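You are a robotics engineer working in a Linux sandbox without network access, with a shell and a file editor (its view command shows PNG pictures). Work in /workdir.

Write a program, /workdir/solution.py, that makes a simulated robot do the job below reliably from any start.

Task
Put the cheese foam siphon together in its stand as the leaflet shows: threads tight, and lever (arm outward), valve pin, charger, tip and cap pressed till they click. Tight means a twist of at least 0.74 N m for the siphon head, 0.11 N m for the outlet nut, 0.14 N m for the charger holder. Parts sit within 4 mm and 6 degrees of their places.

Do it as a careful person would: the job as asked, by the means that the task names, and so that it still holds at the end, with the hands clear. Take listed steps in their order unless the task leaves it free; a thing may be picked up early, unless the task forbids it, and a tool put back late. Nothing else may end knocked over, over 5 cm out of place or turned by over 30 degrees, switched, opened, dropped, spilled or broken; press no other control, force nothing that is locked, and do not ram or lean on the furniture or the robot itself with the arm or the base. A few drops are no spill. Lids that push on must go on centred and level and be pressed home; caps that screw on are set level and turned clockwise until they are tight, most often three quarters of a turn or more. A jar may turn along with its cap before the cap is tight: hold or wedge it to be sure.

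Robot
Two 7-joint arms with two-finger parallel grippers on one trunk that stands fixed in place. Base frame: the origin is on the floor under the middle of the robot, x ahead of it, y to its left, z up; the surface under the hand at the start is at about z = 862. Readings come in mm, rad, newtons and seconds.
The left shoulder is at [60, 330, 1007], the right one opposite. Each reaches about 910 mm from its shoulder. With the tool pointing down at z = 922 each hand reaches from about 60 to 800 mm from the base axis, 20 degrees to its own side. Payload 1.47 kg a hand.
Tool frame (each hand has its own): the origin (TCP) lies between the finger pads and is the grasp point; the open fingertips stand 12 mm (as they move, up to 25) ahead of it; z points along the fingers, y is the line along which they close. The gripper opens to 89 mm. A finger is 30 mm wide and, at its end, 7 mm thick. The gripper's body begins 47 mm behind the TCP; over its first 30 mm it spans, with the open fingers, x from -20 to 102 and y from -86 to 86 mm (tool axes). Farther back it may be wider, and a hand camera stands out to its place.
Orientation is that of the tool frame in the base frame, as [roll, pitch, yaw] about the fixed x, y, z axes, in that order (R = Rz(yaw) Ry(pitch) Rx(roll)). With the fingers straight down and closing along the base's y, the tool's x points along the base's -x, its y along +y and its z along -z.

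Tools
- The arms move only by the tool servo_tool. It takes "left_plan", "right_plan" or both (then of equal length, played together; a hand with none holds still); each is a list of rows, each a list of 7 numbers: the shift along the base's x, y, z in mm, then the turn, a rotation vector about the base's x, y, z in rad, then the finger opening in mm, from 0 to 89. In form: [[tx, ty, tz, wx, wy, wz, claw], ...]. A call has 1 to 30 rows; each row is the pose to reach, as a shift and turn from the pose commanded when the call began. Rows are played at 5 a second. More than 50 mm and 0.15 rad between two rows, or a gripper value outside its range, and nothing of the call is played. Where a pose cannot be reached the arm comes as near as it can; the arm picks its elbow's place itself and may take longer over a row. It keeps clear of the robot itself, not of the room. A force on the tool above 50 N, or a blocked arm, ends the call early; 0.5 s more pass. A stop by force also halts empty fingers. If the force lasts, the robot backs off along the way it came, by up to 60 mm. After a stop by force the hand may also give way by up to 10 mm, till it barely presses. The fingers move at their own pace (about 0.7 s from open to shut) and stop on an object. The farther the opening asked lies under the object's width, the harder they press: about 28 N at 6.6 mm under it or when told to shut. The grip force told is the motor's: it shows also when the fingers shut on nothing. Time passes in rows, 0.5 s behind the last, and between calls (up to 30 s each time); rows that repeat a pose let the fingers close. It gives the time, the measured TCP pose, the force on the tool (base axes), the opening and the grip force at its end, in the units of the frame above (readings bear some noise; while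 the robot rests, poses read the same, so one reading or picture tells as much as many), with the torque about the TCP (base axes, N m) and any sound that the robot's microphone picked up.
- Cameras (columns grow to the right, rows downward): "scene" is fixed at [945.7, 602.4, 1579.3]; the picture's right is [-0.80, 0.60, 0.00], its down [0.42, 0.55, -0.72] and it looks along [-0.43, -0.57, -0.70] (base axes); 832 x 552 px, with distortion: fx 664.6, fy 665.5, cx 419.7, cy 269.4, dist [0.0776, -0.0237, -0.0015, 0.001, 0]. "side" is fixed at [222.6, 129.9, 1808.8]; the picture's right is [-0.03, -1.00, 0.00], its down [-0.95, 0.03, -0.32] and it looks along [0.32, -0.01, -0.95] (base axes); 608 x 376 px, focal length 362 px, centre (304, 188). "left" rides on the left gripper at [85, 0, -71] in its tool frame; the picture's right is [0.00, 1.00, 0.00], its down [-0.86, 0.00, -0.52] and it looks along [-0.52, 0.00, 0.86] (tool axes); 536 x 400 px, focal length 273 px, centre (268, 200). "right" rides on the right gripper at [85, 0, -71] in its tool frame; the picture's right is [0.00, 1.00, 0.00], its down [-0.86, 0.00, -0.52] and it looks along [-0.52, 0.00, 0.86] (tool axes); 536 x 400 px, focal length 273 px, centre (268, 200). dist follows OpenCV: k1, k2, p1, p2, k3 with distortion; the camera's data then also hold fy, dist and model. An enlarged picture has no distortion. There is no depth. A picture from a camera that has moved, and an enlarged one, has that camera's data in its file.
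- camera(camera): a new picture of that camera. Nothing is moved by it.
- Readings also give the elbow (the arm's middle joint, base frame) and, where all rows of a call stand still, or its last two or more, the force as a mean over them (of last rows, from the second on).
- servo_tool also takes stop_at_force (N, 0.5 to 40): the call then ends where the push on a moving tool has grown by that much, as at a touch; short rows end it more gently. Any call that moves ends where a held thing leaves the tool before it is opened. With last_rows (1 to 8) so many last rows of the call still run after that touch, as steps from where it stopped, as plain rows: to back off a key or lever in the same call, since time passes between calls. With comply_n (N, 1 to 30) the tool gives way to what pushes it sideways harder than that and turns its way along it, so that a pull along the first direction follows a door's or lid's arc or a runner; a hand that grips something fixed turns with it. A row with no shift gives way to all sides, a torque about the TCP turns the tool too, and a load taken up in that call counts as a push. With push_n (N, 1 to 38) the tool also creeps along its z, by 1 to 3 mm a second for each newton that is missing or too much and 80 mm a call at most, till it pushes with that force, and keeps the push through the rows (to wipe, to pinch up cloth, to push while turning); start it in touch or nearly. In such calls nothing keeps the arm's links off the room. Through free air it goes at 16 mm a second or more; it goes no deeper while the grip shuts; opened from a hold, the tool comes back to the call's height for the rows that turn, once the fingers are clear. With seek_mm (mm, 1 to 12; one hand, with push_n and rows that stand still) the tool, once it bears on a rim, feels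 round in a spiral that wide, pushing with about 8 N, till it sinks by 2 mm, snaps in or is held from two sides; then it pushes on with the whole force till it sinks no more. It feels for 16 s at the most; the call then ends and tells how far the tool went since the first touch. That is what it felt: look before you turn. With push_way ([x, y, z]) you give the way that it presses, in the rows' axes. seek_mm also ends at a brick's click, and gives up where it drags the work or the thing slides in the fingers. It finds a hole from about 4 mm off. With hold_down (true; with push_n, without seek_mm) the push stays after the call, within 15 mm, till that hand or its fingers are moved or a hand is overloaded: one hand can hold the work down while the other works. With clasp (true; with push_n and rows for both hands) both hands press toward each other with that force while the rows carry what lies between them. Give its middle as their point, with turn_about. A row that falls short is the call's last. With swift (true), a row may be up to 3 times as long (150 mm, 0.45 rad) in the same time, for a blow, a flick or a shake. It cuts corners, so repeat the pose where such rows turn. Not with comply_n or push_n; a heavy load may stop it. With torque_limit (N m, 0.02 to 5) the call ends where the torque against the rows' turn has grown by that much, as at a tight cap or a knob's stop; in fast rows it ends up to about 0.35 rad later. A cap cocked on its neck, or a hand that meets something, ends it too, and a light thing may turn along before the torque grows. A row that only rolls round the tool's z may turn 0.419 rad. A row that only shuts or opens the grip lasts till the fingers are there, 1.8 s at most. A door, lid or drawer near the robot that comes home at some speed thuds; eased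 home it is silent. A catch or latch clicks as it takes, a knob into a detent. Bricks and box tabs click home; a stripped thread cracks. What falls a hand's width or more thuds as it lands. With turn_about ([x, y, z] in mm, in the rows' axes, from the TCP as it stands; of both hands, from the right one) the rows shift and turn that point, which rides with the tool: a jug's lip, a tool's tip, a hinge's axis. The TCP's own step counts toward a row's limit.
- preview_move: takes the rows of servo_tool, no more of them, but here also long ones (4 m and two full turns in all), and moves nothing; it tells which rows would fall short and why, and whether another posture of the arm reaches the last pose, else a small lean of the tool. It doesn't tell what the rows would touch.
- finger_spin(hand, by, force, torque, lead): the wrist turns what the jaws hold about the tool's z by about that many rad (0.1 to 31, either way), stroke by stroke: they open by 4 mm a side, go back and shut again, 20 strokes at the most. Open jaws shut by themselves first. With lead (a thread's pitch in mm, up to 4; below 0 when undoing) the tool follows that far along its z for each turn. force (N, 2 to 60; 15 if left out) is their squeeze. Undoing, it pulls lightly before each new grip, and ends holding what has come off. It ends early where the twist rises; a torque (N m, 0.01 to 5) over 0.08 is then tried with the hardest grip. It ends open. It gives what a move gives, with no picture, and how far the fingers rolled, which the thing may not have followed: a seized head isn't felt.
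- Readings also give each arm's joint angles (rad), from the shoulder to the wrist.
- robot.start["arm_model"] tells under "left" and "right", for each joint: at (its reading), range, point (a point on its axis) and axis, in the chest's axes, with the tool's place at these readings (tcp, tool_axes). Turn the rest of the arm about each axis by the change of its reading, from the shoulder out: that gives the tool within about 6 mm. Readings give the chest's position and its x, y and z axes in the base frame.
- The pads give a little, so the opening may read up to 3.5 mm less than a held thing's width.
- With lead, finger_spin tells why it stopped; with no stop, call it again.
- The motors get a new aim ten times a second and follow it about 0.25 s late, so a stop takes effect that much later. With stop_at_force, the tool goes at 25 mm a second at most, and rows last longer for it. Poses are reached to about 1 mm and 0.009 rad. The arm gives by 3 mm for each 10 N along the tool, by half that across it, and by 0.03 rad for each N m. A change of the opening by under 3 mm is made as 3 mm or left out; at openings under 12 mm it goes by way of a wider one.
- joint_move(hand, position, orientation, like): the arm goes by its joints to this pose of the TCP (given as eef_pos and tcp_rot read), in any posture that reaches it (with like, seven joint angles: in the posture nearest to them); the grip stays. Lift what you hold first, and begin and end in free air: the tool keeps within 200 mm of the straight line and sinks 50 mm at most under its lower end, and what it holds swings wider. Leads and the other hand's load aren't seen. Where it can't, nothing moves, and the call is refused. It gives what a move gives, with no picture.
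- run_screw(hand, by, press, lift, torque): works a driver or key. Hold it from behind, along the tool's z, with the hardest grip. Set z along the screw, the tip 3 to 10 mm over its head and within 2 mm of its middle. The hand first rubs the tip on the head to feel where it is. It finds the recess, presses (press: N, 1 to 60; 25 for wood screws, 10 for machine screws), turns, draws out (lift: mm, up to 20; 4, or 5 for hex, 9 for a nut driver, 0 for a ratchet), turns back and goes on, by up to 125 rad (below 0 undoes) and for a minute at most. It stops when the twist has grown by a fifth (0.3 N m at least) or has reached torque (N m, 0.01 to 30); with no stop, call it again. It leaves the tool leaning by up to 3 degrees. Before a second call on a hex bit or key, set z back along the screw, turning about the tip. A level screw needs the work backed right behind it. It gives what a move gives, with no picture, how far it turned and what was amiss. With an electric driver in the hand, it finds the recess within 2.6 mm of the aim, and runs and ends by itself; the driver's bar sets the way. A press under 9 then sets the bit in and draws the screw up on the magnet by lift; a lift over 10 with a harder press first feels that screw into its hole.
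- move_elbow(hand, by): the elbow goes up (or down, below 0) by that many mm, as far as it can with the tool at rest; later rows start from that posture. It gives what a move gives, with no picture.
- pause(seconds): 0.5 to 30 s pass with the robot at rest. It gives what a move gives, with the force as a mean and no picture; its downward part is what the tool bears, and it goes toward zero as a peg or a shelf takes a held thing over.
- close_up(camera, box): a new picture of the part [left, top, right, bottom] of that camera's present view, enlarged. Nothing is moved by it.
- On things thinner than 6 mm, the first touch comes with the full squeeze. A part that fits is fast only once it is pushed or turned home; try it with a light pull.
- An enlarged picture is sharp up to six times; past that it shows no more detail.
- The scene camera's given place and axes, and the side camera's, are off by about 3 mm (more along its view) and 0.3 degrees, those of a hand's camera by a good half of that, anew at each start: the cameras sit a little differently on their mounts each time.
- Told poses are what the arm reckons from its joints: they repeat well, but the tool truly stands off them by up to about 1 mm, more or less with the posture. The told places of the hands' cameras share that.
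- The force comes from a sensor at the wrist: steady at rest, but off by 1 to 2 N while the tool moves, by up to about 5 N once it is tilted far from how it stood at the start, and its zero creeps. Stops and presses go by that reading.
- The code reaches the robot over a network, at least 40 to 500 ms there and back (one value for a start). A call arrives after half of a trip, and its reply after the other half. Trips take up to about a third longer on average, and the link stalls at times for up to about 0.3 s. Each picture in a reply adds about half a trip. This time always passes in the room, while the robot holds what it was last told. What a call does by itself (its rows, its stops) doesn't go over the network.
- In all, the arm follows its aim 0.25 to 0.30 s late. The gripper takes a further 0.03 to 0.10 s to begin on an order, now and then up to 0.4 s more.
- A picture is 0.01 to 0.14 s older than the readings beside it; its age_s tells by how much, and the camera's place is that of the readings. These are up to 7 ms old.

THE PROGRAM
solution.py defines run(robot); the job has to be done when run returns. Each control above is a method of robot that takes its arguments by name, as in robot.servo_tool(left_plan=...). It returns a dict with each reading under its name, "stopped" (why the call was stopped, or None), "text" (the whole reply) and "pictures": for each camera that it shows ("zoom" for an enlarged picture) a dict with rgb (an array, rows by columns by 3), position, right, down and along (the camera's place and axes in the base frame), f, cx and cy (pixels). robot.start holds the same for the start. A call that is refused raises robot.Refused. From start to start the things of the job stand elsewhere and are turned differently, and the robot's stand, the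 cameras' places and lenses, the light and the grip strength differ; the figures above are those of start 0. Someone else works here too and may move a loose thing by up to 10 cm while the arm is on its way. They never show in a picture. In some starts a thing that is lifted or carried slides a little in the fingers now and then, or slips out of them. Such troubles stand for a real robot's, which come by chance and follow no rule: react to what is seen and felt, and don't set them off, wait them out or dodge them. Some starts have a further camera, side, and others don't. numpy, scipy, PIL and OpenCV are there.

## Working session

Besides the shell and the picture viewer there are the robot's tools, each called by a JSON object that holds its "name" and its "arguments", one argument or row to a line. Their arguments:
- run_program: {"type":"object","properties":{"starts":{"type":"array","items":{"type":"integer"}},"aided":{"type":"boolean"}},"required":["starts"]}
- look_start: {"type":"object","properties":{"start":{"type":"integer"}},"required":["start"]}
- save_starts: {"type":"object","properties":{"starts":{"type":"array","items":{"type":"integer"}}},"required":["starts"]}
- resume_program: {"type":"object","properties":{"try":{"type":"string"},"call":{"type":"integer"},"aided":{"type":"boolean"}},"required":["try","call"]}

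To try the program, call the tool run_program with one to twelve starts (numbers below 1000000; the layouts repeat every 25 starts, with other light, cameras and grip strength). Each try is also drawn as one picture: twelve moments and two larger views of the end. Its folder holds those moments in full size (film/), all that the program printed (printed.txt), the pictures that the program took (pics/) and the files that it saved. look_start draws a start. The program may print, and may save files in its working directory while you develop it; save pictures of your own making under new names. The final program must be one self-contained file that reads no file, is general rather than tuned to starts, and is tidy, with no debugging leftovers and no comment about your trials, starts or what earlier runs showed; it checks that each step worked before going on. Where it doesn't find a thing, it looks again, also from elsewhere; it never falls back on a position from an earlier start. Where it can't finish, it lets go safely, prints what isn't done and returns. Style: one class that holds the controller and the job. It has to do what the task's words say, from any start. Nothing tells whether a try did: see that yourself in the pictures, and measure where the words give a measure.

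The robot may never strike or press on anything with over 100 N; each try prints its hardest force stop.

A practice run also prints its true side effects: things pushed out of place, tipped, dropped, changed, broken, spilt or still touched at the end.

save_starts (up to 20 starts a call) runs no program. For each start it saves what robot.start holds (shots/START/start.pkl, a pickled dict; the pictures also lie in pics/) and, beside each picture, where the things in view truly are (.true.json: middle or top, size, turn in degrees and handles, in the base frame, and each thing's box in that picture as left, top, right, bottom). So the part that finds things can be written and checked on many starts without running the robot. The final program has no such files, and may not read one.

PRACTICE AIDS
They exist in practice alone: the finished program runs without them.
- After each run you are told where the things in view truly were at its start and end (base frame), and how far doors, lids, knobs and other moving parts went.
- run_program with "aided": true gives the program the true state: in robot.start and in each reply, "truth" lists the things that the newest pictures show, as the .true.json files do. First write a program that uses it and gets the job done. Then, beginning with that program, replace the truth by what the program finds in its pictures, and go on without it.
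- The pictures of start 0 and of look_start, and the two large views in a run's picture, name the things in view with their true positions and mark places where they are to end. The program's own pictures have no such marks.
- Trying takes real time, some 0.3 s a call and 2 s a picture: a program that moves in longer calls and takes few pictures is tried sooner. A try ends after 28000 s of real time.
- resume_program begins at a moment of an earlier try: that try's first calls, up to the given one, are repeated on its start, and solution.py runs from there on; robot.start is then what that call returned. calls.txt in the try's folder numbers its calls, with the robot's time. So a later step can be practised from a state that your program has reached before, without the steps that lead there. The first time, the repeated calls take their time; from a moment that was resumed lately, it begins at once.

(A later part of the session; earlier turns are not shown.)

```bash
cd /workdir && cat src/7_*.py src/8_*.py
```

```text
    # ------------------------------------------------------------------ setting parts in

    def adjust(self, sightings, priors):
        """The poses that suit all sightings at once, from priors (name: pose, spread); each view may be a bit off."""
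        views = list({id(sighting["view"]) for sighting in sightings})
        count = 6 * len(priors) + 3 * len(views)
        normal, pull = np.eye(count), np.zeros(count)
        for sighting in sightings:
            name, view, seen = sighting["name"], sighting["view"], sighting["pose"]
            pose, spread = priors[name]
            points, pivot = carry(seen, sighting["points"]), self.middle(name, seen)
            levers = self.levers(view, points, sighting["normals"], pivot)
            misses = (sighting["targets"] - dot(self.project(view, points), sighting["normals"])
                      + levers @ np.r_[pivot - self.middle(name, pose), twist(pose, seen)])
            rows = np.zeros((len(points), count))
            rows[:, 6 * list(priors).index(name) + np.arange(6)] = levers @ spread
            rows[:, 6 * len(priors) + 3 * views.index(id(view)) + np.arange(3)] = 0.8 * levers[:, :3]
            normal += rows.T * sighting["weights"] @ rows
            pull += rows.T * sighting["weights"] @ misses
        moves = np.linalg.solve(normal, pull)
        return {name: displaced(pose, self.extent(name)[0], spread @ moves[6 * i:6 * i + 6])
                for i, (name, (pose, spread)) in enumerate(priors.items())}

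    def move_built(self, name, pose):
        """Note that this built part has the pose, and that the others have gone along."""
        change = pose @ inverse(self.poses[name])
        for other in self.built:
            self.poses[other] = change @ self.poses[other]

    def measure(self, name, pose, spread, views):
        """Fit the siphon and a part at about this pose to the views; returns the part's pose and whether each shows."""
        parent = SEATS[name][0]
        priors = {parent: (self.poses[parent], np.diag([2, 2, 1, 0.004, 0.004, 0.06 * (parent == "head")])),
                  name: (pose, spread)}
        scores = []
        for share in (1.0, 0.35):
            built = {other: self.poses[other] for other in (parent, *self.built[-5:]) if other != name}
            self.shown_at(name, pose)
            pairs = [[self.sight(view, group, np.diag([0.6] * 3 + [0] * 3) + share * priors[first][1])
                      for first, group in ((parent, built), (name, {name: pose}))] for view in views]
            scores = [[sighting["score"] for sighting in pair] for pair in pairs]
            poses = self.adjust([sighting for pair in pairs for sighting in pair if sighting["score"] > 0.25], priors)
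            self.move_built(parent, poses[parent])
            pose = poses[name]
        self.shown_at(name, pose)
        return pose, np.sort(scores, 0)[-2:].mean(0) > 0.25

    def shown_at(self, name, pose):
        """Note the pose of a part, in a hand or not."""
        for hand, load in self.held.items():
            if load and load[0] == name:
                self.held[hand] = name, inverse(self.tool(hand)) @ pose
                return
        self.poses[name] = pose

    def observe(self, hand, name, point, radius, earlier):
        """A view of a part and its seat by this hand's camera, from another side than the earlier views; or None."""
        scene = self.scene()
        azimuth, elevation = grid(circle(18), (0.3, 0.55, 0.8))
        sides = 2.5 * sum(np.cos(azimuth - bearing(place(view["pose"]) - point)) ** 4 for view in earlier) + 0 * azimuth
        for i, eye in enumerate(point + 190 * heading(azimuth, elevation)):
            for thing in (name, SEATS[name][0]):
                points = carry(scene[thing], self.sketch(thing, scene[thing], eye)[0])
                points = points[np.argsort(size(points - point))[:30]]
                others = {other: scene[other] for other in (name, *self.built) if other != thing}
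                sides[i] += 3 * np.mean(self.hand_cut(points, eye, self.stance(OTHER[hand]))
                                        | self.hidden(points, eye, others))
            sides[i] += 0.7 * (self.mat_margin(point + (point - eye) * (point[2] - MAT_Z) / (eye[2] - point[2])) < 20)
        side, distance, roll, rise = grid(np.arange(len(sides)), (175, 235), circle(8), (0.05, 0.3))
        tools = self.aim(hand, point, azimuth[side], elevation[side], distance, roll, rise)
        if self.opening(hand) < 80:
            self.nudge(hand, claw=89)
        if self.reach(hand, tools, sides[side] + distance / 100, room=14) is None:
            return None
        return self.shoot(hand, point, radius)

    def gather(self, hand, name, point, radius, views, count):
        """Add so many views by this hand's camera to the views."""
        for _ in range(count):
            view = self.observe(hand, name, point, radius, views)
            views = views + [view] * (view is not None)
        return views

    def offset(self, name, pose):
        """The shift and the turn that would bring a part from this pose onto its seat."""
        seat = self.seat(name)
        rotation = twist(pose, seat) if name == "lever" else np.cross(axis(pose), Z)
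        return place(seat) - place(pose), rotation

    def seated(self, name, pose):
        """A part's pose on its seat, turned about the upright as in this pose."""
        return shift(place(self.seat(name))) @ turn(Z, bearing(axis(pose, 0)))

    def steer(self, hand, off, **options):
        """Bring the held part in line with its seat, but for this shift."""
        name, within = self.held[hand]
        pose = self.tool(hand) @ within
        by, rotation = self.offset(name, pose)
        goal = displaced(pose, np.zeros(3), np.r_[by + off, rotation]) @ inverse(within)
        return self.slide(hand, goal, **options)

    def height(self, hand):
        """How far the held part is above its seat."""
        name, within = self.held[hand]
        return -self.offset(name, self.tool(hand) @ within)[0][2]

    def measure_held(self, hand, views):
        """See how the held part sits in the fingers and over its seat; tells whether the siphon and the part show."""
        name, within = self.held[hand]
        squash = inverse(within) @ np.diag([1, self.opening(hand) / WIDTHS[name] if name in SQUASHED else 1, 1, 1]) @ within
        axes = np.kron(np.eye(2), self.tool(hand)[:3, :3])
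        for play in (1, 3):
            spread = axes @ np.diag([2.5 * play, 1, 2.5 * play, 0.03, 0.1 * play, 0.03]) @ axes.T
            pose, shown = self.measure(name, self.tool(hand) @ within @ squash, spread, views)
            self.held[hand] = name, inverse(self.tool(hand)) @ pose @ inverse(squash) if shown[1] else within
            if shown[1]:
                break
        return shown

    def line_up(self, hand):
        """Bring the held part just over its seat, and see to it that it is in line; tells whether it is."""
        name, within = self.held[hand]
        depth = SEATS[name][3]
        by, rotation = self.offset(name, self.scene()[name])
        if size(by[:2]) > 12 or size(rotation) > 0.15:
            routes, options = self.ways_in(name, within)
            self.park(OTHER[hand])
            if self.reach(hand, routes[:1] if name == "lever" else routes, **options) is None or not self.holds(hand):
                return False
        self.steer(hand, (depth + 12) * Z, pace=6, stop_at_force=5)
        if not self.holds(hand):
            return False
        point, radius = place(self.seat(name)) + (depth + 10) * Z, max(WIDTHS[name] / 2 + 18, 34)
        views = self.gather(OTHER[hand], name, point, radius, [self.shoot(hand, point, radius)], 2)
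        siphon_shows, part_shows = self.measure_held(hand, views)
        if not siphon_shows:
            self.nudge(hand, 30 * Z)
            self.park(hand)
            self.find_siphon()
        elif part_shows and size(self.offset(name, self.scene()[name])[1]) < 0.15:
            return not self.steer(hand, (depth + 3) * Z, pace=4, stop_at_force=5)["stopped"] and self.holds(hand)
        return False

    def lower(self, hand):
        """Ease the held part into its seat, trying a little to each side if it meets the rim; tells whether it is in."""
        name = self.held[hand][0]
        end = 3.5 if name in ("sieve", "gasket") else 0
        for aside in 1.3 * np.r_[[0 * Z], heading(2 * circle(5))]:
            self.steer(hand, aside + self.height(hand) * Z, pace=1, stop_at_force=5)
            self.nudge(hand, (end - self.height(hand)) * Z, pace=1.3, stop_at_force=7 if name in CLICKING[1:] else 4)
            if not self.holds(hand):
                break
            if self.height(hand) < np.clip(SEATS[name][3] - 2.5, end + 2, 10):
                return True
            self.nudge(hand, 4 * Z)
        return False

    def find_siphon(self):
        """Look for the stand anew; what is built has gone along with it."""
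        name = "tower" if "bottle" in self.built else "stand"
        built = {part: self.poses.pop(part) for part in self.built}
        moved = shift(place(self.poses.pop(name) - built["stand"]) * (X + Y)) if self.hunt([name]) else np.eye(4)
        self.poses.update({part: moved @ pose for part, pose in built.items()})
        self.site = place(self.poses["stand"])

    def set_in(self, hand):
        """Set the held part into its seat and let it go; tells whether it is there, having fallen in or not."""
        name = self.held[hand][0]
        self.clicks = 0
        for _ in range(3):
            if self.line_up(hand) and self.lower(hand):
                if name in CLICKING[1:]:
                    self.nudge(hand, -(self.height(hand) + 4) * Z, pace=1, stop_at_force=25)
                self.let_go(hand, slip=-16 * axis(self.seat(name) @ turn(Y, ARM_SLANT)) * (name == "lever"))
                self.poses[name] = self.seated(name, self.poses[name])
                self.built.append(name)
                return True
            self.nudge(hand, 10 * Z)
            if not self.holds(hand):
                self.nudge(hand, 30 * Z)
                return self.fell_in(name)
        self.nudge(hand, SEATS[name][3] * Z)
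        self.put_down(hand)
        return False

    def sits(self, name):
        """See from two sides whether a built part is in its place; one that is gone gives None and is forgotten."""
        pose, (middle, reach) = self.poses[name], self.extent(name)
        hand = max(HANDS, key=lambda hand: size(place(self.tool(hand) - pose)))
        self.park(OTHER[hand])
        views = self.gather(hand, name, carry(pose, middle), max(reach + 12, 34), [], 2)
        spread = np.diag([1, 1, 3, 0.05, 0.05, 0.08])
        if name == "lever":
            pose = max(pose @ turn(Z, np.arange(-9, 10) * 0.14),
                       key=lambda guess: sum(self.sight(view, {name: guess}, spread)["score"] for view in views))
        seen, shown = self.measure(name, pose, spread, views)
        by, rotation = self.offset(name, seen)
        if not shown[1] or by[2] > 2.6:
            self.built.remove(name)
            del self.poses[name]
            return None
        self.poses[name] = self.seated(name, seen)
        return bool(size(by) < 3.5 and size(rotation) < 0.1)

    def fell_in(self, name):
        """See whether a part that is missing has fallen into its seat."""
        self.poses[name] = self.seat(name)
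        self.built.append(name)
        return self.sits(name) is not None

    # ------------------------------------------------------------------ screwing and pressing

    def holds_on_bottle(self, name):
        """Routes to hold the bottle from the side, and the options to rate them with."""
        height, lean, depth, spin = grid((58, 70, 82, 94), (1.25, 1.42, 1.57), (7, 12), circle(36))
        grips = (shift(place(self.poses["bottle"])) @ shift(0, 0, height) @ turn(Z, spin) @ turn(Y, -lean)
                 @ turn(X, np.pi) @ shift(0, 0, depth - tip_ahead(WIDTHS["bottle"])))
        camera = carry(grips, box_corners(hand_boxes(0)[8:9])) - place(self.crowns(name)[0])
        swept = np.stack([0 * camera[..., 0], size(camera[..., :2]), -camera[..., 2]], -1).reshape(-1, 3)
        gaps = box_distance(swept, hand_boxes(WIDTHS[name] + 10)).reshape(len(grips), -1).min(1)
        return grips[:, None] @ shift(0, 0, (-70, -35, 0)), {
            "costs": np.clip(6 - gaps, 0, 15) / 3 + 2 / depth, "opening": 89, "room": 4, "ignore": self.built[1:]}

    def steady(self, hand, name):
        """Hold the bottle while a part is screwed on; tells whether the hand has it."""
        routes, options = self.holds_on_bottle(name)
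        self.nudge(hand, claw=89)
        index = self.reach(hand, routes, **options)
        if index is None:
            return False
        self.slide(hand, routes[index, -1], pace=5, stop_at_force=6)
        self.nudge(hand, claw=0)
        return abs(self.opening(hand) - WIDTHS["bottle"]) < 4

    def crowns(self, name):
        """Tool poses to turn a built part from above."""
        level = CROWN[name] + tip_ahead(WIDTHS[name])
        return shift(place(self.poses[name]) + level * Z) @ turn(Z, circle(24)) @ turn(X, np.pi)

    def crown(self, hand, name, stroke):
        """Put the open fingers round a built part from above; returns how much of the stroke there is room for."""
        self.nudge(hand, claw=WIDTHS[name] + 10)
        for angle in (stroke, stroke / 2, stroke / 4):
            steps = np.r_[shift(0, 0, [-45]), turn(Z, np.linspace(0, -1.05 * angle, 9))]
            index = self.reach(hand, self.crowns(name)[:, None] @ steps, ignore=(name, *PARTS[1:5]), room=-4)
            if index is not None:
                goal = self.crowns(name)[index]
                self.slide(hand, goal @ shift(0, 0, -30))
                self.centre(hand, name)
                goal[:2, 3] = self.poses[name][:2, 3]
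                return 0 if self.slide(hand, goal, pace=5, stop_at_force=6)["stopped"] else angle
        return 0

    def centre(self, hand, name):
        """See from this hand just where a built part stands; tells whether it is seen."""
        group = {other: self.poses[other] for other in (name, *self.built[3:])}
        view = self.close_look(hand, name, group[name])
        sighting = self.sight(view, group, np.diag([2, 2, 0.1, 0.002, 0.002, 0.06]))
        if sighting["score"] > 0.3:
            self.move_built(name, sighting["pose"])
        return sighting["score"] > 0.3

    def torque(self, hand):
        return self.state[hand + "_ft_torque"][2]

    def roll(self, hand, angle, **options):
        """Roll the downward tool round its own z; the angle counts as seen from above."""
        return self.nudge(hand, rotation=angle * Z, **{"swing": 0.4, **options})

    def wind(self, hand, name, stroke):
        """Turn the part between the fingers clockwise, stroke by stroke, till it is tight; tells whether it is."""
        start, gap = self.joints(hand)[6], self.opening(hand)
        for count in range(1, int(36 / -stroke)):
            idle = self.torque(hand)
            self.nudge(hand, claw=0)
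            reply = self.roll(hand, stroke, by=0.35 * stroke * Z, swing=0.4 if count * stroke > -12 else 0.2,
                              torque_limit=max(0.3 * TIGHT[name], 0.1))
            twists = [self.torque(hand)]
            if reply["stopped"] or twists[0] - idle > 0.08:
                while len(twists) < 16 and twists[-1] - idle < 1.2 * TIGHT[name] + 0.05:
                    self.roll(hand, -0.03)
                    twists.append(self.torque(hand))
            self.nudge(hand, claw=gap)
            if max(twists) - (idle + self.torque(hand)) / 2 > 1.05 * TIGHT[name] + 0.03:
                return True
            self.roll(hand, (self.joints(hand)[6] - start) * JOINT_SIGNS[hand][6])
        return False

    def screw(self, name):
        """Screw a part tight with one hand while the other holds the bottle; tells whether it is tight."""
        routes, options = self.holds_on_bottle(name)
        hand = min(HANDS, key=lambda hand: self.effort(OTHER[hand], routes, **options)
                   + self.effort(hand, shift(45 * Z) @ self.crowns(name), ignore=self.built))
        self.park(hand)
        stroke = self.steady(OTHER[hand], name) and self.crown(hand, name, STROKE)
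        tight = stroke and self.wind(hand, name, stroke)
        self.nudge(hand, 45 * Z, pace=15)
        self.let_go(OTHER[hand], 70)
        return tight and (name != "head" or self.read_turn(hand))

    def read_turn(self, hand):
        """See from this hand how the head's bosses stand; tells whether they are seen."""
        pose = self.poses.pop("head")
        view = self.close_look(hand, "head", pose)
        spread = np.diag([1.5, 1.5, 0.5, 0.002, 0.002, 0.1])
        best = max((self.sight(view, {"bosses": pose @ spin}, spread) for spin in turn(Z, circle(24))),
                   key=lambda sighting: sighting["score"])
        self.poses["head"] = pose @ turn(twist(pose, best["pose"]) * Z)
        return best["score"] > 0.3

    def turn_siphon(self, hand, angle):
        """Turn head and bottle in the stand with this hand; tells whether they stand as wanted."""
        room = self.crown(hand, "head", angle / np.ceil(abs(angle) / 2))
        if not room:
            return False
        count = round(angle / room)
        gap = self.opening(hand)
        for stroke in range(count):
            if stroke:
                self.nudge(hand, rotation=-angle / count * Z)
            self.nudge(hand, claw=0)
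            self.nudge(hand, rotation=angle / count * Z)
            self.nudge(hand, claw=gap)
        self.poses["head"] = self.poses["head"] @ turn(Z, angle)
        self.nudge(hand, 55 * Z)
        return self.read_turn(hand)

    def face(self, hand, within):
        """Turn the siphon so that this hand can set the lever on, and the outlet is easy to get at."""
        routes, options = self.ways_in("lever", within)
        head = self.poses["head"]
        outlet_away = np.cos(bearing(-axis(head, 0)) + circle(24) - bearing(place(head)))
        index = self.foresee(hand, routes, costs=0.5 * outlet_away + 0.4 * (circle(24) > 0), **options)[0][1]
        if index:
            nearer = min(HANDS, key=lambda hand: size(self.shoulder[hand] - place(head)))
            self.park(OTHER[nearer])
            self.turn_siphon(nearer, wrap(circle(24)[index]))

    def point_lever(self):
        """See whether the loose lever's arm points outward, and swing it there if not; tells whether it does."""
        grips = shift(28.5, 0, tip_ahead(8) - 5) @ turn(Z, circle(2)) @ turn(X, np.pi)
        for allowed in (0.05, 0.06, 0.08):
            if self.sits("lever") is None:
                break
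            start, goal = self.poses["lever"] @ grips, self.seat("lever") @ grips
            if size(twist(start[0], goal[0])) < allowed:
                return True
            hand, index = self.bring(np.stack([shift(45 * Z) @ start, start, goal], 1), 26, ignore=("lever",), room=0)
            if index is None:
                break
            if not self.slide(hand, start[index], pace=5, stop_at_force=5)["stopped"]:
                self.nudge(hand, claw=0)
                self.slide(hand, goal[index], pace=2, swing=0.07, torque_limit=0.5)
            self.let_go(hand)
        return False

    def press(self, name):
        """Press a part home from above with shut fingers; tells whether it clicked, or bears the hardest push on its seat."""
        top = place(self.seat(name)) + (PROFILES[name][-1][1] + tip_ahead(0)) * Z
        spin, aside = grid(circle(24), (0, -8, 8))
        tools = shift(top) @ turn(Z, spin) @ turn(X, np.pi) @ shift(aside, 0, 0)
        hand, index = self.bring(shift(0, 0, (45, 0)) @ tools[:, None], 0, costs=abs(aside) / 30, ignore=(name,), room=1)
        if index is None:
            return False
        before = place(self.seat(name))
        self.centre(hand, "head")
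        goal = shift(place(self.seat(name)) - before) @ tools[index]
        self.slide(hand, shift((SEATS[name][3] + 2) * Z) @ goal, pace=5, stop_at_force=5)
        self.slide(hand, shift(-2 * Z) @ goal, pace=1.5, stop_at_force=4)
        for push in (14, 26, 38):
            if not self.clicks:
                self.nudge(hand, rest=5, push_n=push)
        home = self.clicks > 0 or (self.force(hand)[2] > 35 and self.tool(hand)[2, 3] < goal[2, 3] + 1.5)
        self.nudge(hand, (SEATS[name][3] + 35 + 0.7 * self.force(hand)[2]) * Z, pace=15)
        return home
```

```bash
cd /workdir && cat src/9_*.py src/5_*.py
```

```text
    # ------------------------------------------------------------------ the job

    def choose_site(self):
        """Choose the stand's place: where it is, unless a hand can't work on the siphon from above there."""
        here = place(self.poses["stand"])
        spots = np.r_[[here], self.mat_spots(10, -50)]
        lanes = np.linspace(here, spots, 7)[1:]
        near, far = self.spans(spots)
        costs = (np.maximum(near - EASY_REACH, 0) / 8 + np.maximum(370 - near, 0) / 30 + np.maximum(far - 600, 0) / 50
                 + size(spots - here) / 250 + np.maximum(130 - self.mat_margin(spots), 0) / 40)
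        for name, pose in self.poses.items():
            gaps = np.array([self.gaps(points, name, pose)[0].min(1) - STAND_RADIUS for points in lanes])
            if name != "stand":
                costs += np.clip(1 - gaps[-1] / 50, 0, 1) + (gaps.min(0) < 8) * (0.5 if name in PARTS else 99)
        best = 0 if near[0] < EASY_REACH + 25 and far[0] < 720 else np.argmin(costs)
        self.site, self.lane = (spots[best], lanes[:, best]) if size(spots[best] - here) > 15 else (here, [])

    def in_the_way(self, name, margin):
        """Whether a part lies this near to the stand's lane, or would be hard to take from beside the siphon."""
        if len(self.lane) and self.gaps(self.lane, name, self.poses[name])[0].min() < STAND_RADIUS + margin:
            return True
        if name == "bottle" or size(self.middle(name) - self.site) > 330:
            return False
        self.poses["siphon"] = shift(self.site)
        cost = self.plan_pick(name, self.ways_down)[0]
        del self.poses["siphon"]
        return cost > EASY_PICK and cost > self.plan_pick(name, self.ways_down)[0] + 2

    def move_stand(self):
        """Carry the heavy stand along its lane, just clear of the mat; tells whether there was room to try."""
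        tools, _, costs, _ = self.grips("stand", self.poses["stand"])
        way = self.site - place(self.poses["stand"])
        routes = shift(np.outer((0, 0, 0.33, 0.67, 1, 1), way)) @ tools[:, None] @ shift(0, 0, (-55, 0, 0, 0, 0, -45))
        plans = [(*plan, hand) for hand in HANDS
                 for plan in self.foresee(hand, routes, ("stand",), costs=costs, opening=89, room=3)[:1]]
        if not plans:
            return False
        _, index, _, hand = min(plans)
        if self.pick("stand", hand, index, 16):
            self.nudge(hand, (self.site - place(self.scene()["stand"])) * (X + Y), pace=5, stop_at_force=10)
            self.nudge(hand, -20 * Z, pace=1.5, stop_at_force=12)
            self.let_go(hand)
            if not self.examine("stand", shift(*place(self.poses["stand"])[:2], MAT_Z)):
                del self.poses["stand"]
        return True

    def prepare(self):
        """Find everything, and give the stand a clear place within reach; tells whether the work can begin."""
        if not self.find_mat([self.develop(camera, self.lenses[camera]) for camera in ("scene", *HANDS)]):
            return False
        self.find_leaflet()
        self.hunt(SEARCH_ORDER)
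        for hand in HANDS:
            if self.locate("stand"):
                self.park(OTHER[hand])
                self.calibrate(hand)
        margin = 8
        for attempt in range(8):
            if not self.locate("stand"):
                return False
            self.choose_site()
            for name in PARTS[1:]:
                if (len(self.lane) or not attempt) and name in self.poses and self.in_the_way(name, margin):
                    self.relay(name)
            if not len(self.lane):
                break
            margin += 0 if self.move_stand() else 20
        self.built, self.done, self.lane = ["stand"], ["stand"], []
        return self.locate("stand")

    def fasten(self, name):
        """Make a part fast in the way that it needs; tells whether it is."""
        if name in TIGHT:
            return self.screw(name)
        return name not in CLICKING or self.clicks > 0 or (name != "lever" or self.point_lever()) and self.press(name)

    def install(self, name):
        """Fetch a part, set it in, make it fast and check it; tells whether all that worked."""
        for _ in range(6):
            if name not in self.built:
                hand = self.fetch(name)
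                if hand is None and (name in self.scene() or not self.fell_in(name)):
                    return False
                if hand and not self.set_in(hand):
                    continue
            fast = self.fasten(name)
            if name in self.built and self.sits(name) and fast:
                return True
        return False

    def withdraw(self):
        """Lay down or let go of what the hands still hold, and take them clear."""
        for hand in HANDS:
            if self.holds(hand):
                self.put_down(hand)
            elif self.opening(hand) > 3 and self.state[hand + "_grasp_force"] > 5:
                self.let_go(hand)
        for hand in HANDS:
            self.park(hand)

    def work(self):
        if self.prepare():
            self.done.extend(itertools.takewhile(self.install, PARTS[1:]))

    def run(self):
        for step in (self.work, self.withdraw):
            try:
                step()
            except (self.robot.Refused, LookupError, ValueError) as trouble:
                print("Broken off:", repr(trouble))
        missing = [name for name in PARTS[1:] if name not in self.done]
        print("Not fitted: " + ", ".join(missing) if missing else "The siphon is put together.")


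def run(robot):
    SiphonAssembler(robot).run()
    # ------------------------------------------------------------------ finding things

    def tint(self, view, colour):
        """Per pixel: how much it looks like this colour (0 to 1)."""
        if colour not in view:
            ratio = cv2.GaussianBlur(view["rgb"].astype(np.float32), (0, 0), 0.9) / self.mat_colour[view["camera"]]
            usual, spread = np.float32(COLOURS[colour])
            off = (np.log(ratio + 0.08) @ SHADES.T - usual) / spread
            view[colour] = 1 / (1 + dot(off, off) ** 3)
        return view[colour]

    def ridges(self, view, slack):
        """For eight directions: how clear an edge of that direction is within slack pixels."""
        if ("ridges", slack) not in view:
            slopes = self.slopes(view)
            steep = slopes[..., 0]
            crest = np.clip(3 * steep / cv2.dilate(steep, np.ones((3, 3))) - 2, 0, 1) * steep ** 2 / (steep ** 2 + 2)
            reach = cv2.getStructuringElement(cv2.MORPH_ELLIPSE, (2 * slack + 1,) * 2)
            view["ridges", slack] = np.stack([cv2.blur(cv2.dilate(
                crest * np.clip(2.5 * slopes[..., 1:] @ np.float32(way[:2]) - 1.2, 0, 1), reach), (3, 3))
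                for way in heading(circle(8))])
        return view["ridges", slack]

    def sketch(self, name, pose, eye):
        """A few points of a thing as seen from about there: on its edges (with tangents), faces and around it."""
        middle, reach = self.extent(name)
        way = carry(inverse(pose), eye) - middle
        key = name, tuple(np.round(5 * unit(way))), round(2 * np.log(size(way)))
        if key not in self.cache:
            points, tangents, normals, weights = self.outline(name, pose, eye)
            frames, lengths, _, colours = self.skin(name)
            facing = dot(frames[:, 2], unit(middle + way - frames[:, 0]))
            faces = np.flatnonzero((colours != "") & (facing > 0.35))
            faces = faces[evenly(lengths[faces] * facing[faces], 90)]
            faces = faces[~self.hidden(frames[faces, 0] + 0.3 * frames[faces, 2], middle + way, {name: np.eye(4)})]
            edges, faces = evenly(weights, 60), faces[::1 + len(faces) // 40]
            rays = unit(points[edges] - middle - way)
            aside = unit(np.cross(rays, tangents[edges]))
            around = points[edges] + aside * np.sign(dot(aside, normals[edges]))[:, None] * (2.5 + reach / 20)
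            around = around[~self.hidden(around + 2 * reach * rays, middle + way, {name: np.eye(4)})]
            self.cache[key] = points[edges], tangents[edges], frames[faces, 0], colours[faces], around
        return self.cache[key]

    def likeness(self, view, name, pose, offsets):
        """How well the view's colours suit the thing at the pose, shifted by each of the offsets (0 to 1)."""
        _, _, faces, colours, _ = self.sketch(name, pose, place(view["pose"]))
        pixels = self.project(view, carry(pose, faces) + offsets[:, None])
        return sum((self.sample(self.tint(view, colour), pixels[:, colours == colour]).sum(1)
                    for colour in set(colours)), np.zeros(len(offsets))) / max(len(faces), 1)

    def rests(self, name, odd=False):
        """The ways in which a thing usually lies on a level top, or all the other ways."""
        if name == "leaflet":
            return turn(Z, bearing(axis(self.mat, 0)) + np.arange(-0.36, 0.37, 0.04)) @ turn(Y, LEAFLET_LEAN)
        if name == "lever":
            roll, pitch = grid(circle(12), (-1, -0.5, 0, 0.5, 1)) if odd else ([np.pi / 2, -np.pi / 2], 0.09)
            tilts = turn(Y, pitch) @ turn(X, roll)
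        elif odd:
            tilts = turn(Y, np.array([0, 0.12, 0.38, 0.5, 0.62, 1]) * np.pi)
        else:
            tilts = turn(Y, [0 if name in STANDING else np.pi / 2])
        found = []
        for tilt in tilts:
            level = shift(-carry(tilt, self.extent(name)[0])) @ tilt
            level[2, 3] -= carry(level, self.skin(name)[0][:, 0])[:, 2].min()
            round_about = abs(tilt[2, 2]) > 0.999 and name not in ("head", "lever", "block")
            found += list(turn(Z, circle(1 if round_about else 48 if name == "block" else 24)) @ level)
        return found

    def guesses(self, view, name, near=None, odd=False, off_mat=False):
        """Rough poses of a thing that suit the view, best first; near is a point and a distance."""
        middle, reach = self.extent(name)
        eye, step = place(view["pose"]), np.clip(reach / 8, 2, 5)
        spots = self.mat_spots(step, 130)
        x, y, _ = carry(inverse(self.mat), spots).T
        if near:
            wanted = size((spots - near[0])[:, :2]) < near[1]
        elif name == "leaflet":
            wanted = x > MAT_HALF[0] - 20
        else:
            wanted = ((self.mat_margin(spots) < -8) == off_mat) & (x > -MAT_HALF[0] - 8)
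        rests = self.rests(name, odd)
        scale = view["focal"] / (eye[2] - MAT_Z)
        own = np.max([self.tint(view, colour) for colour in set(self.skin(name)[3]) - {""}], 0)
        middles = spots + carry(rests[len(rests) // 2], middle)
        pixels = np.round(self.project(view, middles)).astype(int)
        wanted &= ((pixels >= 0) & (pixels < own.shape[::-1])).all(1)
        wanted[wanted] = cv2.blur(own, (int(1.2 * min(reach, 70) * scale) | 1,) * 2).T[tuple(pixels[wanted].T)] > 0.1
        wanted[wanted] = ~self.hidden(middles[wanted] + 4 * Z, eye, {n: p for n, p in self.poses.items() if n != name})
        spots, cells = spots[wanted], (x // 90 * 100 + y // 90)[wanted]
        ridges = self.ridges(view, int(np.clip(round(0.6 * step * scale), 1, 8)))
        found = []
        for cell, rest in itertools.product(set(cells), rests):
            centre = spots[cells == cell].mean(0)
            pose, offsets = shift(centre) @ rest, spots[cells == cell] - centre
            colour = self.likeness(view, name, pose, offsets)
            offsets, colour = offsets[colour > 0.3], colour[colour > 0.3]
            if not len(offsets):
                continue
            points, tangents, _, _, around = self.sketch(name, pose, eye)
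            alike = self.sample(own, self.project(view, carry(pose, around) + offsets[:, None])).mean(1)
            along = self.project(view, carry(pose, points + tangents)) - self.project(view, carry(pose, points))
            ways = np.round((bearing(along) + np.pi / 2) * 8 / np.pi).astype(int) % 8
            pixels = np.round(self.project(view, carry(pose, points) + offsets[:, None])).astype(int)
            inside = np.clip(pixels, 0, np.array(ridges.shape[:0:-1]) - 1)
            edges = np.where((pixels == inside).all(-1), ridges[ways, inside[..., 1], inside[..., 0]], 0.2)
            scores = edges.mean(1) * colour * (1 - (0.4 if odd else 0.8) * alike)
            found += [(scores[i], offsets[i], pose) for i in np.argsort(-scores)[:4]]
        found.sort(key=lambda guess: -guess[0])
        return [(score, shift(offset) @ pose) for score, offset, pose in found[:400] if score > 0.08]

    def bunches(self, name, guesses):
        """The guesses sorted by place: for each place its best score and a few clearly different poses."""
        bunches = []
        for score, pose in guesses:
            apart = [size(self.middle(name, pose) - self.middle(name, poses[0])) for _, poses in bunches]
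            if min(apart, default=np.inf) > 0.5 * self.extent(name)[1] + 4:
                bunches.append((score, [pose]))
                continue
            poses = bunches[np.argmin(apart)][1]
            if all(size(twist(pose, other)) > 0.4 or size(place(pose) - place(other)) > 9 for other in poses[:12]):
                poses.append(pose)
        return bunches

    def judge(self, view, name, pose):
        """Fit a loose thing to the view from a rough pose; the sighting's worth counts edges and colours."""
        ray = unit(self.middle(name, pose) - place(view["pose"]))
        tilt = 0.015 if abs(pose[2, 2]) > 0.999 or name == "leaflet" else 0.12
        spread = np.diag([2.5, 2.5, 2.5, tilt, tilt, min(4 / self.extent(name)[1], 0.14)])
        spread[:3, :3] += 3 * np.outer(ray, ray)
        sighting = self.sight(view, {name: pose}, spread)
        colour = self.likeness(view, name, sighting["pose"], np.zeros((1, 3)))[0]
        edges = sighting["score"] / (0.55 if name in FAINT else 0.72) * min(sighting["shown"] / 0.6, 1)
        return dict(sighting, edges=edges, worth=edges * min(colour / 0.7, 1), view=view)

    def settled(self, name, pose, eye):
        """The pose, laid level and onto the mat or table where it is nearly so."""
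        up = pose[2, :3]
        rests = [(-0.135, np.sign(up[1]), -0.045)] if name == "lever" else [up * Z, up * (X + Y)]
        for rest in unit(np.array(rests)):
            if rest @ up > 0.988:
                pose = displaced(pose, self.extent(name)[0], np.r_[0, 0, 0, np.cross(pose[:3, :3] @ rest, Z)])
        points = carry(pose, self.skin(name)[0][:, 0])
        ray = self.middle(name, pose) - eye
        gap = points[:, 2].min() - self.floor(self.middle(name, pose))
        way = Z + 8 * unit(ray)[2] * unit(ray)
        return shift(-gap * way / way[2]) @ pose if gap < 1 + size(ray) / 70 and name != "leaflet" else pose

    def clashes(self, name, pose):
        """Whether a thing at this pose would lie partly inside another one."""
        own = self.balls_at(name, pose)[::3]
        others = [self.balls_at(*thing) for thing in self.poses.items() if thing[0] not in (name, "leaflet")]
        return any(np.mean((size(own[:, None, :3] - balls[:, :3]) < balls[:, 3]).any(1)) > 0.2 for balls in others)

    def note(self, sighting, needed):
        """Keep the pose of a sighted thing if the sighting is worth that much; returns it if so."""
        if sighting["worth"] < needed:
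            return None
        name = sighting["name"]
        pose = self.settled(name, sighting["pose"], place(sighting["view"]["pose"]))
        if self.clashes(name, pose):
            return None
        self.poses[name] = pose
        return sighting

    def close_look(self, camera, name, pose):
        return self.shoot(camera, self.middle(name, pose), self.extent(name)[1] + 12)

    def best_fit(self, view, name, poses):
        best = max((self.judge(view, name, pose) for pose in poses), key=WORTH)
        return max(best, self.judge(view, name, best["pose"]), key=WORTH)

    def find(self, name, views, **where):
        """Search the views for a thing; returns the best sighting of it on enlarged pictures."""
        leads = [(score, view["camera"], poses) for view in views
                 for score, poses in self.bunches(name, self.guesses(view, name, **where))]
        best = {"name": name, "worth": 0.0}
        for _, camera, poses in sorted(leads, key=lambda lead: -lead[0])[:4]:
            if best["worth"] < SURE:
                view = self.close_look(camera, name, poses[0])
                best = max(best, self.best_fit(view, name, poses[:12 if where.get("odd") else 5]), key=WORTH)
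        return best

    def look_again(self, hand, name, pose):
        """Fit a thing anew from where the hand is, there or (if it was known) near by; returns the sighting or None."""
        view = self.close_look(hand, name, pose)
        best = self.best_fit(view, name, [pose])
        best["worth"] = max(best["worth"], best["edges"] - 0.15)
        if best["worth"] < SURE and name in PARTS[1:]:
            guesses = self.guesses(view, name, (self.middle(name, pose), 14), odd=True)
            for _, poses in self.bunches(name, guesses)[:2]:
                best = max(best, self.best_fit(view, name, poses[:12]), key=WORTH)
        if best["worth"] >= LIKELY or name not in self.poses:
            return self.note(best, LIKELY)
        across = np.cross(self.middle(name, best["pose"]) - self.middle(name), axis(view["pose"]))
        stayed = size(across) < 4 and size(twist(pose, best["pose"])) < 0.2
        return (stayed and self.note(best, POSSIBLE)
                or self.note(self.find(name, [self.scan(hand)], near=(place(pose), 160)), LIKELY))

    def examine(self, name, pose):
        """Look from near at what may be the thing; tells whether it is."""
        point = self.middle(name, pose)
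        hand = min(self.free_hands(), key=lambda hand: size(self.shoulder[hand] - point))
        self.park(OTHER[hand])
        return self.overlook(hand, point, 200 + 1.5 * self.extent(name)[1]) and self.look_again(hand, name, pose)

    def free_hands(self):
        return [hand for hand in HANDS if not self.held[hand]]

    def survey(self, along, across, height):
        """Views of the mat by the free hands from these places."""
        views = []
        for hand in self.free_hands()[:2 if across else 1]:
            point = carry(self.mat, np.array([along, across * np.sign(self.shoulder[hand][1]), 0]))
            if not views and size((place(self.tool(OTHER[hand])) - point)[:2]) < 250:
                self.park(OTHER[hand])
            if self.overlook(hand, point, height):
                views.append(self.scan(hand))
        return views

    def hunt(self, names):
        """Look over the mat from one place after another till these things are found; tells whether they are."""
        for name in names:
            self.poses.pop(name, None)
        decoys = {name: [] for name in names}
        for overlook in OVERLOOKS:
            views, doubts = self.survey(*overlook), []
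            for name in names:
                if name not in self.poses:
                    doubts.append(self.find(name, views))
                    self.note(doubts[-1], SURE if len(names) > 1 else np.inf)
            for odd, off_mat in itertools.product((False, True), repeat=2):
                doubts += [self.find(name, views, odd=odd, off_mat=off_mat) for name in names
                           if name in PARTS[1:] and name not in self.poses
                           and 0 < odd + off_mat < 2 + (overlook != OVERLOOKS[0])
                           and max(doubt["worth"] for doubt in doubts if doubt["name"] == name) < 1]
            for doubt in sorted(doubts, key=WORTH, reverse=True):
                name = doubt["name"]
                if name in self.poses or doubt["worth"] < LIKELY / 2:
                    continue
                spot = self.middle(name, doubt["pose"])
                if sum(size(spot - decoy) < 20 for decoy in decoys[name]) < 2 and not self.examine(name, doubt["pose"]):
                    decoys[name].append(spot)
            if all(name in self.poses for name in names):
                return True
        return False

    def locate(self, name):
        return name in self.poses or self.hunt([name])

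    def find_leaflet(self):
        """Find the leaflet behind the mat, so as to keep clear of it."""
        point = carry(self.mat, np.array([MAT_HALF[0] + 110, 0, 110]))
        aside, elevation, roll = grid((-0.3, -0.15, 0, 0.15, 0.3), (0.6, 0.75, 0.9), (0, np.pi))
        for hand in HANDS:
            tools = self.aim(hand, point, bearing(-axis(self.mat, 0)) + aside, elevation, 450, roll, 0.15 + 0 * roll)
            self.park(OTHER[hand])
            if (self.reach(hand, tools, 3 * abs(aside), room=20) is not None
                    and self.note(self.find("leaflet", [self.scan(hand)]), LIKELY)):
                return

    def calibrate(self, hand):
        """See the stand with the hand turned in several ways, to learn how the camera sits on its mount."""
        azimuth, elevation, roll = grid(circle(12), (0.9, 1.15, 1.4), circle(12))
        rows, values, tools = [np.c_[np.eye(3) / 4, np.zeros((3, 3))], 2 * np.eye(6)[5:]], [np.zeros(3), [2 * MAT_Z]], []
        for _ in range(4):
            choices = self.aim(hand, self.middle("stand"), azimuth, elevation, 215, roll, 0.12 + 0 * roll)
            alike = sum((np.exp(np.sum(choices[:, :3, :3] * tool[:3, :3], (1, 2)) - 1) for tool in tools), 0 * roll)
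            before = place(self.poses["stand"])
            sighting = (self.reach(hand, choices, alike, room=20) is not None
                        and self.look_again(hand, "stand", self.poses["stand"]))
            if not sighting:
                break
            if tools and size(place(self.poses["stand"]) - before) > 15:
                return self.calibrate(hand)
            tools.append(self.tool(hand))
            rows.append(np.c_[-tools[-1][:3, :3], np.eye(3)])
            values.append(place(sighting["pose"]))
        if tools:
            solution = np.linalg.lstsq(np.vstack(rows), np.concatenate(values), rcond=None)[0]
            self.mount_error[hand] = self.mount_error[hand] + solution[:3]
            self.poses["stand"] = shift(solution[3:])
        return len(tools) > 2
```

```bash
cd /workdir && cat src/3_*.py src/4_*.py
```

```text
    # ------------------------------------------------------------------ pictures

    @staticmethod
    def camera_pose(picture):
        pose = shift(picture["position"])
        pose[:3, :3] = np.c_[picture["right"], picture["down"], picture["along"]]
        return pose

    def develop(self, camera, picture):
        """Make a view of a picture: its logarithmic colours, its true pose and where the hands stood."""
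        rgb, pose = picture["rgb"], self.camera_pose(picture)
        focal, centre = picture["f"], np.array([picture["cx"], picture["cy"]]) - 0.5
        if "dist" in picture:
            ideal = np.array([[focal, 0, centre[0]], [0, focal, centre[1]], [0, 0, 1]])
            real = ideal.copy()
            real[1, 1] = picture.get("fy", focal)
            rgb = cv2.undistort(rgb, real, np.array(picture["dist"], float), None, ideal)
        if camera in HANDS:
            pose = shift(self.tool(camera)[:3, :3] @ self.mount_error[camera]) @ pose
        return {"camera": camera, "rgb": rgb, "pose": pose, "focal": focal, "centre": centre,
                "hands": {hand: self.stance(hand) for hand in HANDS}}

    def shoot(self, camera, point=None, radius=None):
        """A new view from the camera: its whole picture, or enlarged round a point."""
        if point is None:
            return self.develop(camera, self.command("camera", camera=camera)["pictures"][camera])
        lens = self.lenses[camera]
        pose = self.tool(camera) @ self.mount[camera] if camera in HANDS else self.camera_pose(lens)
        local = carry(inverse(pose), point)
        whole = np.array(lens["rgb"].shape[1::-1])
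        half = whole * np.clip(lens["f"] * radius * size(local) / local[2] ** 2 / whole[1], 1 / 12, 0.49)
        middle = np.clip(lens["f"] * local[:2] / local[2] + (lens["cx"], lens["cy"]), half, whole - half)
        box = [int(round(v)) for v in np.r_[middle - half, middle + half]]
        return self.develop(camera, self.command("close_up", camera=camera, box=box)["pictures"]["zoom"])

    def scan(self, camera):
        """A new view of the camera's whole picture, twice as fine."""
        height, width = (count // 2 for count in self.lenses[camera]["rgb"].shape[:2])
        tiles = [[self.command("close_up", camera=camera, box=[x, y, x + width, y + height])["pictures"]["zoom"]
                  for x in (0, width)] for y in (0, height)]
        rgb = np.vstack([np.hstack([tile["rgb"] for tile in row]) for row in tiles])
        view = self.develop(camera, dict(tiles[0][0], rgb=rgb))
        if camera not in self.mat_colour:
            spots = self.mat_spots(6, -15)
            colours = self.sample(rgb, self.project(view, spots[self.in_sight(view, spots)])[None])
            self.mat_colour[camera] = np.median(colours[0], 0).astype(np.float32)
        return view

    def mat_spots(self, step, beyond):
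        """Points all over the mat, and so far beyond its edge."""
        x, y = grid(*(np.arange(-half, half, step) for half in MAT_HALF + beyond))
        spots = carry(self.mat, np.c_[x, y, 0 * x])
        return np.c_[spots[:, :2], self.floor(spots)]

    @staticmethod
    def project(view, points):
        local = (points - place(view["pose"])) @ view["pose"][:3, :3]
        return view["focal"] * local[..., :2] / np.maximum(local[..., 2:], 1) + view["centre"]

    @staticmethod
    def sample(image, pixels):
        return cv2.remap(image, pixels.astype(np.float32), None, cv2.INTER_LINEAR)

    def in_sight(self, view, points):
        """Whether the points lie inside the picture and are not hidden by a hand or an arm."""
        pixels = self.project(view, points)
        seen = ((pixels > 2) & (pixels < np.array(view["rgb"].shape[1::-1]) - 3)).all(-1)
        for hand, stance in view["hands"].items():
            seen &= ~self.hand_cut(points, place(view["pose"]), stance, hand == view["camera"])
        return seen

    def stance(self, hand):
        return self.tool(hand), self.opening(hand), np.c_[self.arm_balls(hand, self.joints(hand))[1:]]

    def hand_cut(self, points, eye, stance, fingers_only=False):
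        """Whether the line from each point to the eye passes through a hand or its arm."""
        tool, opening, arm = stance
        boxes = hand_boxes(opening)[:4 if fingers_only else None]
        cut = [boxes_cut(carry(inverse(tool), points) * mirror, carry(inverse(tool), eye) * mirror, boxes)
               for mirror in ((1, 1, 1), (1, -1, 1))]
        return np.any(cut if fingers_only else cut + [self.balls_cut(points, eye, arm)], 0)

    @staticmethod
    def balls_cut(points, eye, balls):
        """Whether the line from each point to the eye passes through one of the balls."""
        middles = balls[:, :3] - eye
        along = unit(points - eye) @ middles.T
        return ((dot(middles, middles) - along ** 2 < balls[:, 3] ** 2) & (along > 0)
                & (along < size(points - eye)[:, None])).any(1)

    def aim(self, hand, point, azimuth, elevation, distance, roll, rise):
        """Tool poses whose camera sees the point from that side, by rise above the picture's middle."""
        eyes = point + np.asarray(distance)[..., None] * heading(azimuth, elevation)
        return (shift(eyes) @ turn(Z, azimuth + np.pi / 2) @ turn(X, -np.pi / 2 - elevation) @ turn(Z, roll)
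                @ turn(X, -rise) @ inverse(self.mount[hand]))

    def find_mat(self, views):
        """Lay the mat's rectangle over what is green in the views; its x points away from the robot."""
        step, count = 4.0, 300
        x, y = np.meshgrid(np.arange(count) * step, (np.arange(count) - count / 2) * step)
        points = np.stack([x, y, np.full_like(x, MAT_Z)], -1)
        votes = np.zeros(x.shape, np.float32)
        for view in views:
            shade = np.log(cv2.GaussianBlur(view["rgb"], (0, 0), 1.5).astype(np.float32) + 12)
            green = shade @ np.float32([-0.5, 1, -0.5])
            green = self.sample(((green > 0.05) & (green < 0.3)).astype(np.float32), self.project(view, points))
            votes += (green - 0.35) * self.in_sight(view, points.reshape(-1, 3)).reshape(x.shape)
        best = []
        for degrees in range(-90, 90):
            spin = cv2.getRotationMatrix2D((count / 2, count / 2), degrees, 1)
            cover = cv2.blur(cv2.warpAffine(votes, spin, (count, count)), tuple(int(v) | 1 for v in 2 * MAT_HALF / step))
            _, score, _, spot = cv2.minMaxLoc(cover)
            best.append((score, degrees, *(cv2.invertAffineTransform(spin) @ (*spot, 1))))
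        score, degrees, column, row = max(best)
        self.mat = shift(column * step, (row - count / 2) * step, MAT_Z) @ turn(Z, np.radians(degrees))
        return score > 0.3

    def overlook(self, hand, point, height=380):
        """Hold the hand's camera high over the point; tells whether it got there."""
        azimuth, elevation, roll, rise = grid(circle(12), (1.55, 1.35, 1.15, 0.95), circle(12), (0.05, 0.2))
        if self.opening(hand) < 80:
            self.nudge(hand, claw=89)
        return self.reach(hand, self.aim(hand, point, azimuth, elevation, height, roll, rise),
                          5 * (1.55 - elevation) + 2 * rise, room=20) is not None

    # ------------------------------------------------------------------ fitting shapes to pictures

    @staticmethod
    def pieces(name):
        return [(profile, shift(foot) @ turn(Y, lean))
                for profile, foot, lean in COMPOUNDS.get(name, [(name, (0, 0, 0), 0)])]

    def skin(self, name):
        """Samples all over a thing: (place, tangent, both sides' normals), length, crease or not, and colour."""
        if ("skin", name) in self.cache:
            return self.cache["skin", name]
        step = max(self.extent(name)[1] / 14, 1.0)
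        facet = turn(Z, np.pi / FACETS)[:3, :3]
        samples = []
        for profile, local in self.pieces(name):
            corners = np.array([(r, 0, z) for r, z, _ in PROFILES[profile]], float)
            colours = [colour for _, _, colour in PROFILES[profile][:-1]]
            sides = np.diff(corners, axis=0)
            normals = unit(np.cross(Y, sides))
            section = []
            for i, (corner, side, normal) in enumerate(zip(corners, sides, normals)):
                count = int(np.ceil(size(side) / step))
                section += [((corner + side * (k + 0.5) / count, unit(side), facet @ normal, normal @ facet),
                             size(side) / count, False, colours[i] or "") for k in range(count)]
                crease = dot(normals[i - 1], normal) < 0.85 or colours[i - 1] != colours[i]
                section.append(((corner, Y, normals[i - 1], normal), 2 * np.pi * corner[0] / FACETS, crease, ""))
            for spin in local @ turn(Z, circle(FACETS)):
                samples += [(np.dot(frame, spin[:3, :3].T) + np.outer((1, 0, 0, 0), place(spin)), *rest)
                            for frame, *rest in section if rest[0] > 0]
        for low, high, colour in BOXES.get(name, []):
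            middle, half = np.add(high, low) / 2, np.subtract(high, low) / 2
            for (way, one, two), a, b in itertools.product(((X, Y, Z), (Y, Z, X), (Z, X, Y)), (1, -1), (1, -1)):
                for along in np.arange(step / 4 - half @ way, half @ way, step / 2):
                    spot = middle + along * way + half * a * one
                    samples += [((spot + half * b * two, way, a * one, b * two), step / 2, True, ""),
                                ((spot + half * b * two * 0.6, way, a * one, a * one), step / 2, False, colour)]
        self.cache["skin", name] = [np.array(column) for column in zip(*samples)]
        return self.cache["skin", name]

    def extent(self, name):
        """A thing's middle, in its own frame, and how far it reaches from there."""
        if ("extent", name) not in self.cache:
            balls = self.balls(name)
            middle = ((balls[:, :3] - balls[:, 3:]).min(0) + (balls[:, :3] + balls[:, 3:]).max(0)) / 2
            middle = np.where(abs(middle) < 2, 0, middle)
            self.cache["extent", name] = middle, (size(balls[:, :3] - middle) + balls[:, 3]).max()
        return self.cache["extent", name]

    def hidden(self, points, eye, things):
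        """Whether one of the things (name: pose) stands between each point and the eye."""
        covered = np.zeros(len(points), bool)
        for name, pose in things.items():
            middle, reach = self.extent(name)
            behind = points + unit(points - eye) * reach
            if not self.balls_cut(behind, eye, np.array([(*carry(pose, middle), reach + 4)])).any():
                continue
            for low, high, _ in BOXES.get(name, []):
                covered |= boxes_cut(carry(inverse(pose), points), carry(inverse(pose), eye), np.array([(low, high)]))
            for profile, local in self.pieces(name):
                into = inverse(pose @ local)
                covered |= profile_cut(carry(into, points), carry(into, eye), PROFILES[profile])
        return covered

    def outline(self, name, pose, eye):
        """The thing's edges as seen from the eye, in its own frame: places, tangents, normals and weights."""
        frames, lengths, creases, _ = self.skin(name)
        eye = carry(inverse(pose), eye)
        facing = dot(frames[:, 2:], eye - frames[:, :1]) > 0
        rim = facing[:, 0] != facing[:, 1]
        chosen = np.flatnonzero(rim | (facing[:, 0] & creases))
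        normals = unit(frames[:, 2] + frames[:, 3])
        chosen = chosen[~self.hidden(frames[chosen, 0] + 0.2 * normals[chosen], eye, {name: np.eye(4)})]
        return frames[chosen, 0], frames[chosen, 1], normals[chosen], (lengths * (0.4 + 0.6 * rim))[chosen]

    @staticmethod
    def slopes(view):
        """Per pixel: how steeply the colour changes (1 is a faint edge), and the doubled direction of that."""
        if "slopes" not in view:
            shade = np.log(view["rgb"].astype(np.float32) + 15)
            light = shade.mean(2, keepdims=True)
            layers = np.dstack([cv2.GaussianBlur(light, (0, 0), 0.9), 2 * cv2.GaussianBlur(shade - light, (0, 0), 1.5)])
            across, down = (cv2.Sobel(layers, -1, *order, scale=1 / 8) for order in ((1, 0), (0, 1)))
            xx, yy, xy = dot(across, across), dot(down, down), dot(across, down)
            steep = np.sqrt(xx + yy) + 1e-6
            view["slopes"] = np.dstack([steep / (0.008 + 2 * np.median(steep)), (xx - yy) / steep ** 2, 2 * xy / steep ** 2])
        return view["slopes"]

    def edges_near(self, view, pixels, normals, span):
        """The clearest edges along each normal: how many pixels off they lie, and how clear they are (0 to 1)."""
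        steps = np.arange(-span, span + 1)
        slopes = self.sample(self.slopes(view), pixels[:, None] + steps[:, None] * normals[:, None])
        steep = slopes[..., 0]
        before, here, after = steep[:, :-2], steep[:, 1:-1], steep[:, 2:]
        aligned = dot(slopes[:, 1:-1, 1:], heading(2 * bearing(normals))[:, None, :2])
        clarity = (here > before) * (here >= after) * here ** 2 / (here ** 2 + 1) * np.clip(2.5 * aligned - 1.3, 0, 1)
        offsets = steps[1:-1] + 0.5 * (before - after) / np.minimum(before + after - 2 * here, -1e-3)
        best = np.argsort(-clarity * (1 - 0.4 * abs(steps[1:-1]) / span), 1)[:, :6]
        return np.take_along_axis(offsets, best, 1), np.take_along_axis(clarity, best, 1)

    def levers(self, view, points, normals, pivot):
        """How many pixels the points go along their normals for a shift and for a turn about the pivot."""
        pull = np.stack([dot(self.project(view, points + 0.01 * way) - self.project(view, points), normals)
                         for way in (X, Y, Z)], -1) / 0.01
        return np.c_[pull, np.cross(points - pivot, pull)]

    def match(self, view, edges_at, pose, middle, spread):
        """Move a shape onto the view's edges, within the spread; returns a sighting or None."""
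        total, sighting, start = np.zeros(6), None, pose
        for share, tries in ((1.0, 40), (0.3, 16), (0.0, 1)):
            own, tangents, weights = edges_at(pose)
            if len(own) < 15:
                return None
            points, weights = carry(pose, own), weights / weights.sum()
            pixels = self.project(view, points)
            normals = unit(self.project(view, carry(pose, own + 0.01 * tangents)) - pixels)[:, ::-1] * (1, -1)
            levers = self.levers(view, points, normals, carry(pose, middle)) @ spread
            fine = max(0.2 * view["focal"] / size(points.mean(0) - place(view["pose"])), 1.0)
            play = share * np.sqrt(weights @ dot(levers, levers))
            offsets, clarity = self.edges_near(view, pixels, normals, int(min(2.5 * play + 4 * fine + 2, 110)))
            moves = share * np.random.default_rng(0).normal(size=(tries, 6)) * (np.arange(tries) > 0)[:, None]
            for width in np.geomspace(max(0.35 * play, 1.5 * fine), fine, 8):
                misses = offsets - (moves @ levers.T)[..., None]
                trust = clarity / (1 + (misses / width) ** 2) ** 2
                nearest = trust.argmax(-1)[..., None]
                trust, misses = (np.take_along_axis(a, nearest, -1)[..., 0] for a in (trust, misses))
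                targets = dot(pixels, normals) + moves @ levers.T + misses
                weighted = levers.T * (30 * weights * trust / width ** 2)[:, None]
                moves += np.linalg.solve(weighted @ levers + np.eye(6),
                                         weighted @ misses[..., None] - (total + moves)[..., None])[..., 0]
            best = np.argmax(trust @ weights - 0.004 * dot(total + moves, total + moves))
            total += moves[best]
            pose = displaced(start, middle, spread @ total)
            sighting = {"view": view, "pose": pose, "points": own, "normals": normals, "targets": targets[best],
                        "weights": 30 * weights * trust[best] / fine ** 2, "score": trust[best] @ weights}
        return sighting

    def sight(self, view, group, spread):
        """Find a rigid group of things (name: pose) in the view; the sighting tells the pose of the first."""
        first, pose = next(iter(group.items()))
        within = {name: inverse(pose) @ own for name, own in group.items()}
        others = {name: own for name, own in self.scene().items() if name not in group}
        eye = place(view["pose"])
        shown = []

        def edges_at(guess):
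            found, things = [], {name: guess @ local for name, local in within.items()}
            for name, local in within.items():
                points, tangents, normals, weights = self.outline(name, things[name], eye)
                outside = carry(things[name], points + 0.3 * normals)
                rest = {other: own for other, own in {**others, **things}.items() if other != name}
                seen = self.in_sight(view, outside) & ~self.hidden(outside, eye, rest)
                found.append((carry(local, points), tangents @ local[:3, :3].T, weights, seen))
            points, tangents, weights, seen = (np.concatenate(column) for column in zip(*found))
            shown.append(weights[seen].sum() / weights.sum())
            return points[seen], tangents[seen], weights[seen]

        sighting = self.match(view, edges_at, pose, self.extent(first)[0], spread)
        return dict(sighting or {"score": 0.0, "pose": pose}, name=first, shown=shown[-1])

    def scene(self):
        """The poses of all things, those in the hands included."""
        carried = {load[0]: self.tool(hand) @ load[1] for hand, load in self.held.items() if load}
        return {**self.poses, **carried}

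    def middle(self, name, pose=None):
        return carry(self.poses[name] if pose is None else pose, self.extent(name)[0])
```

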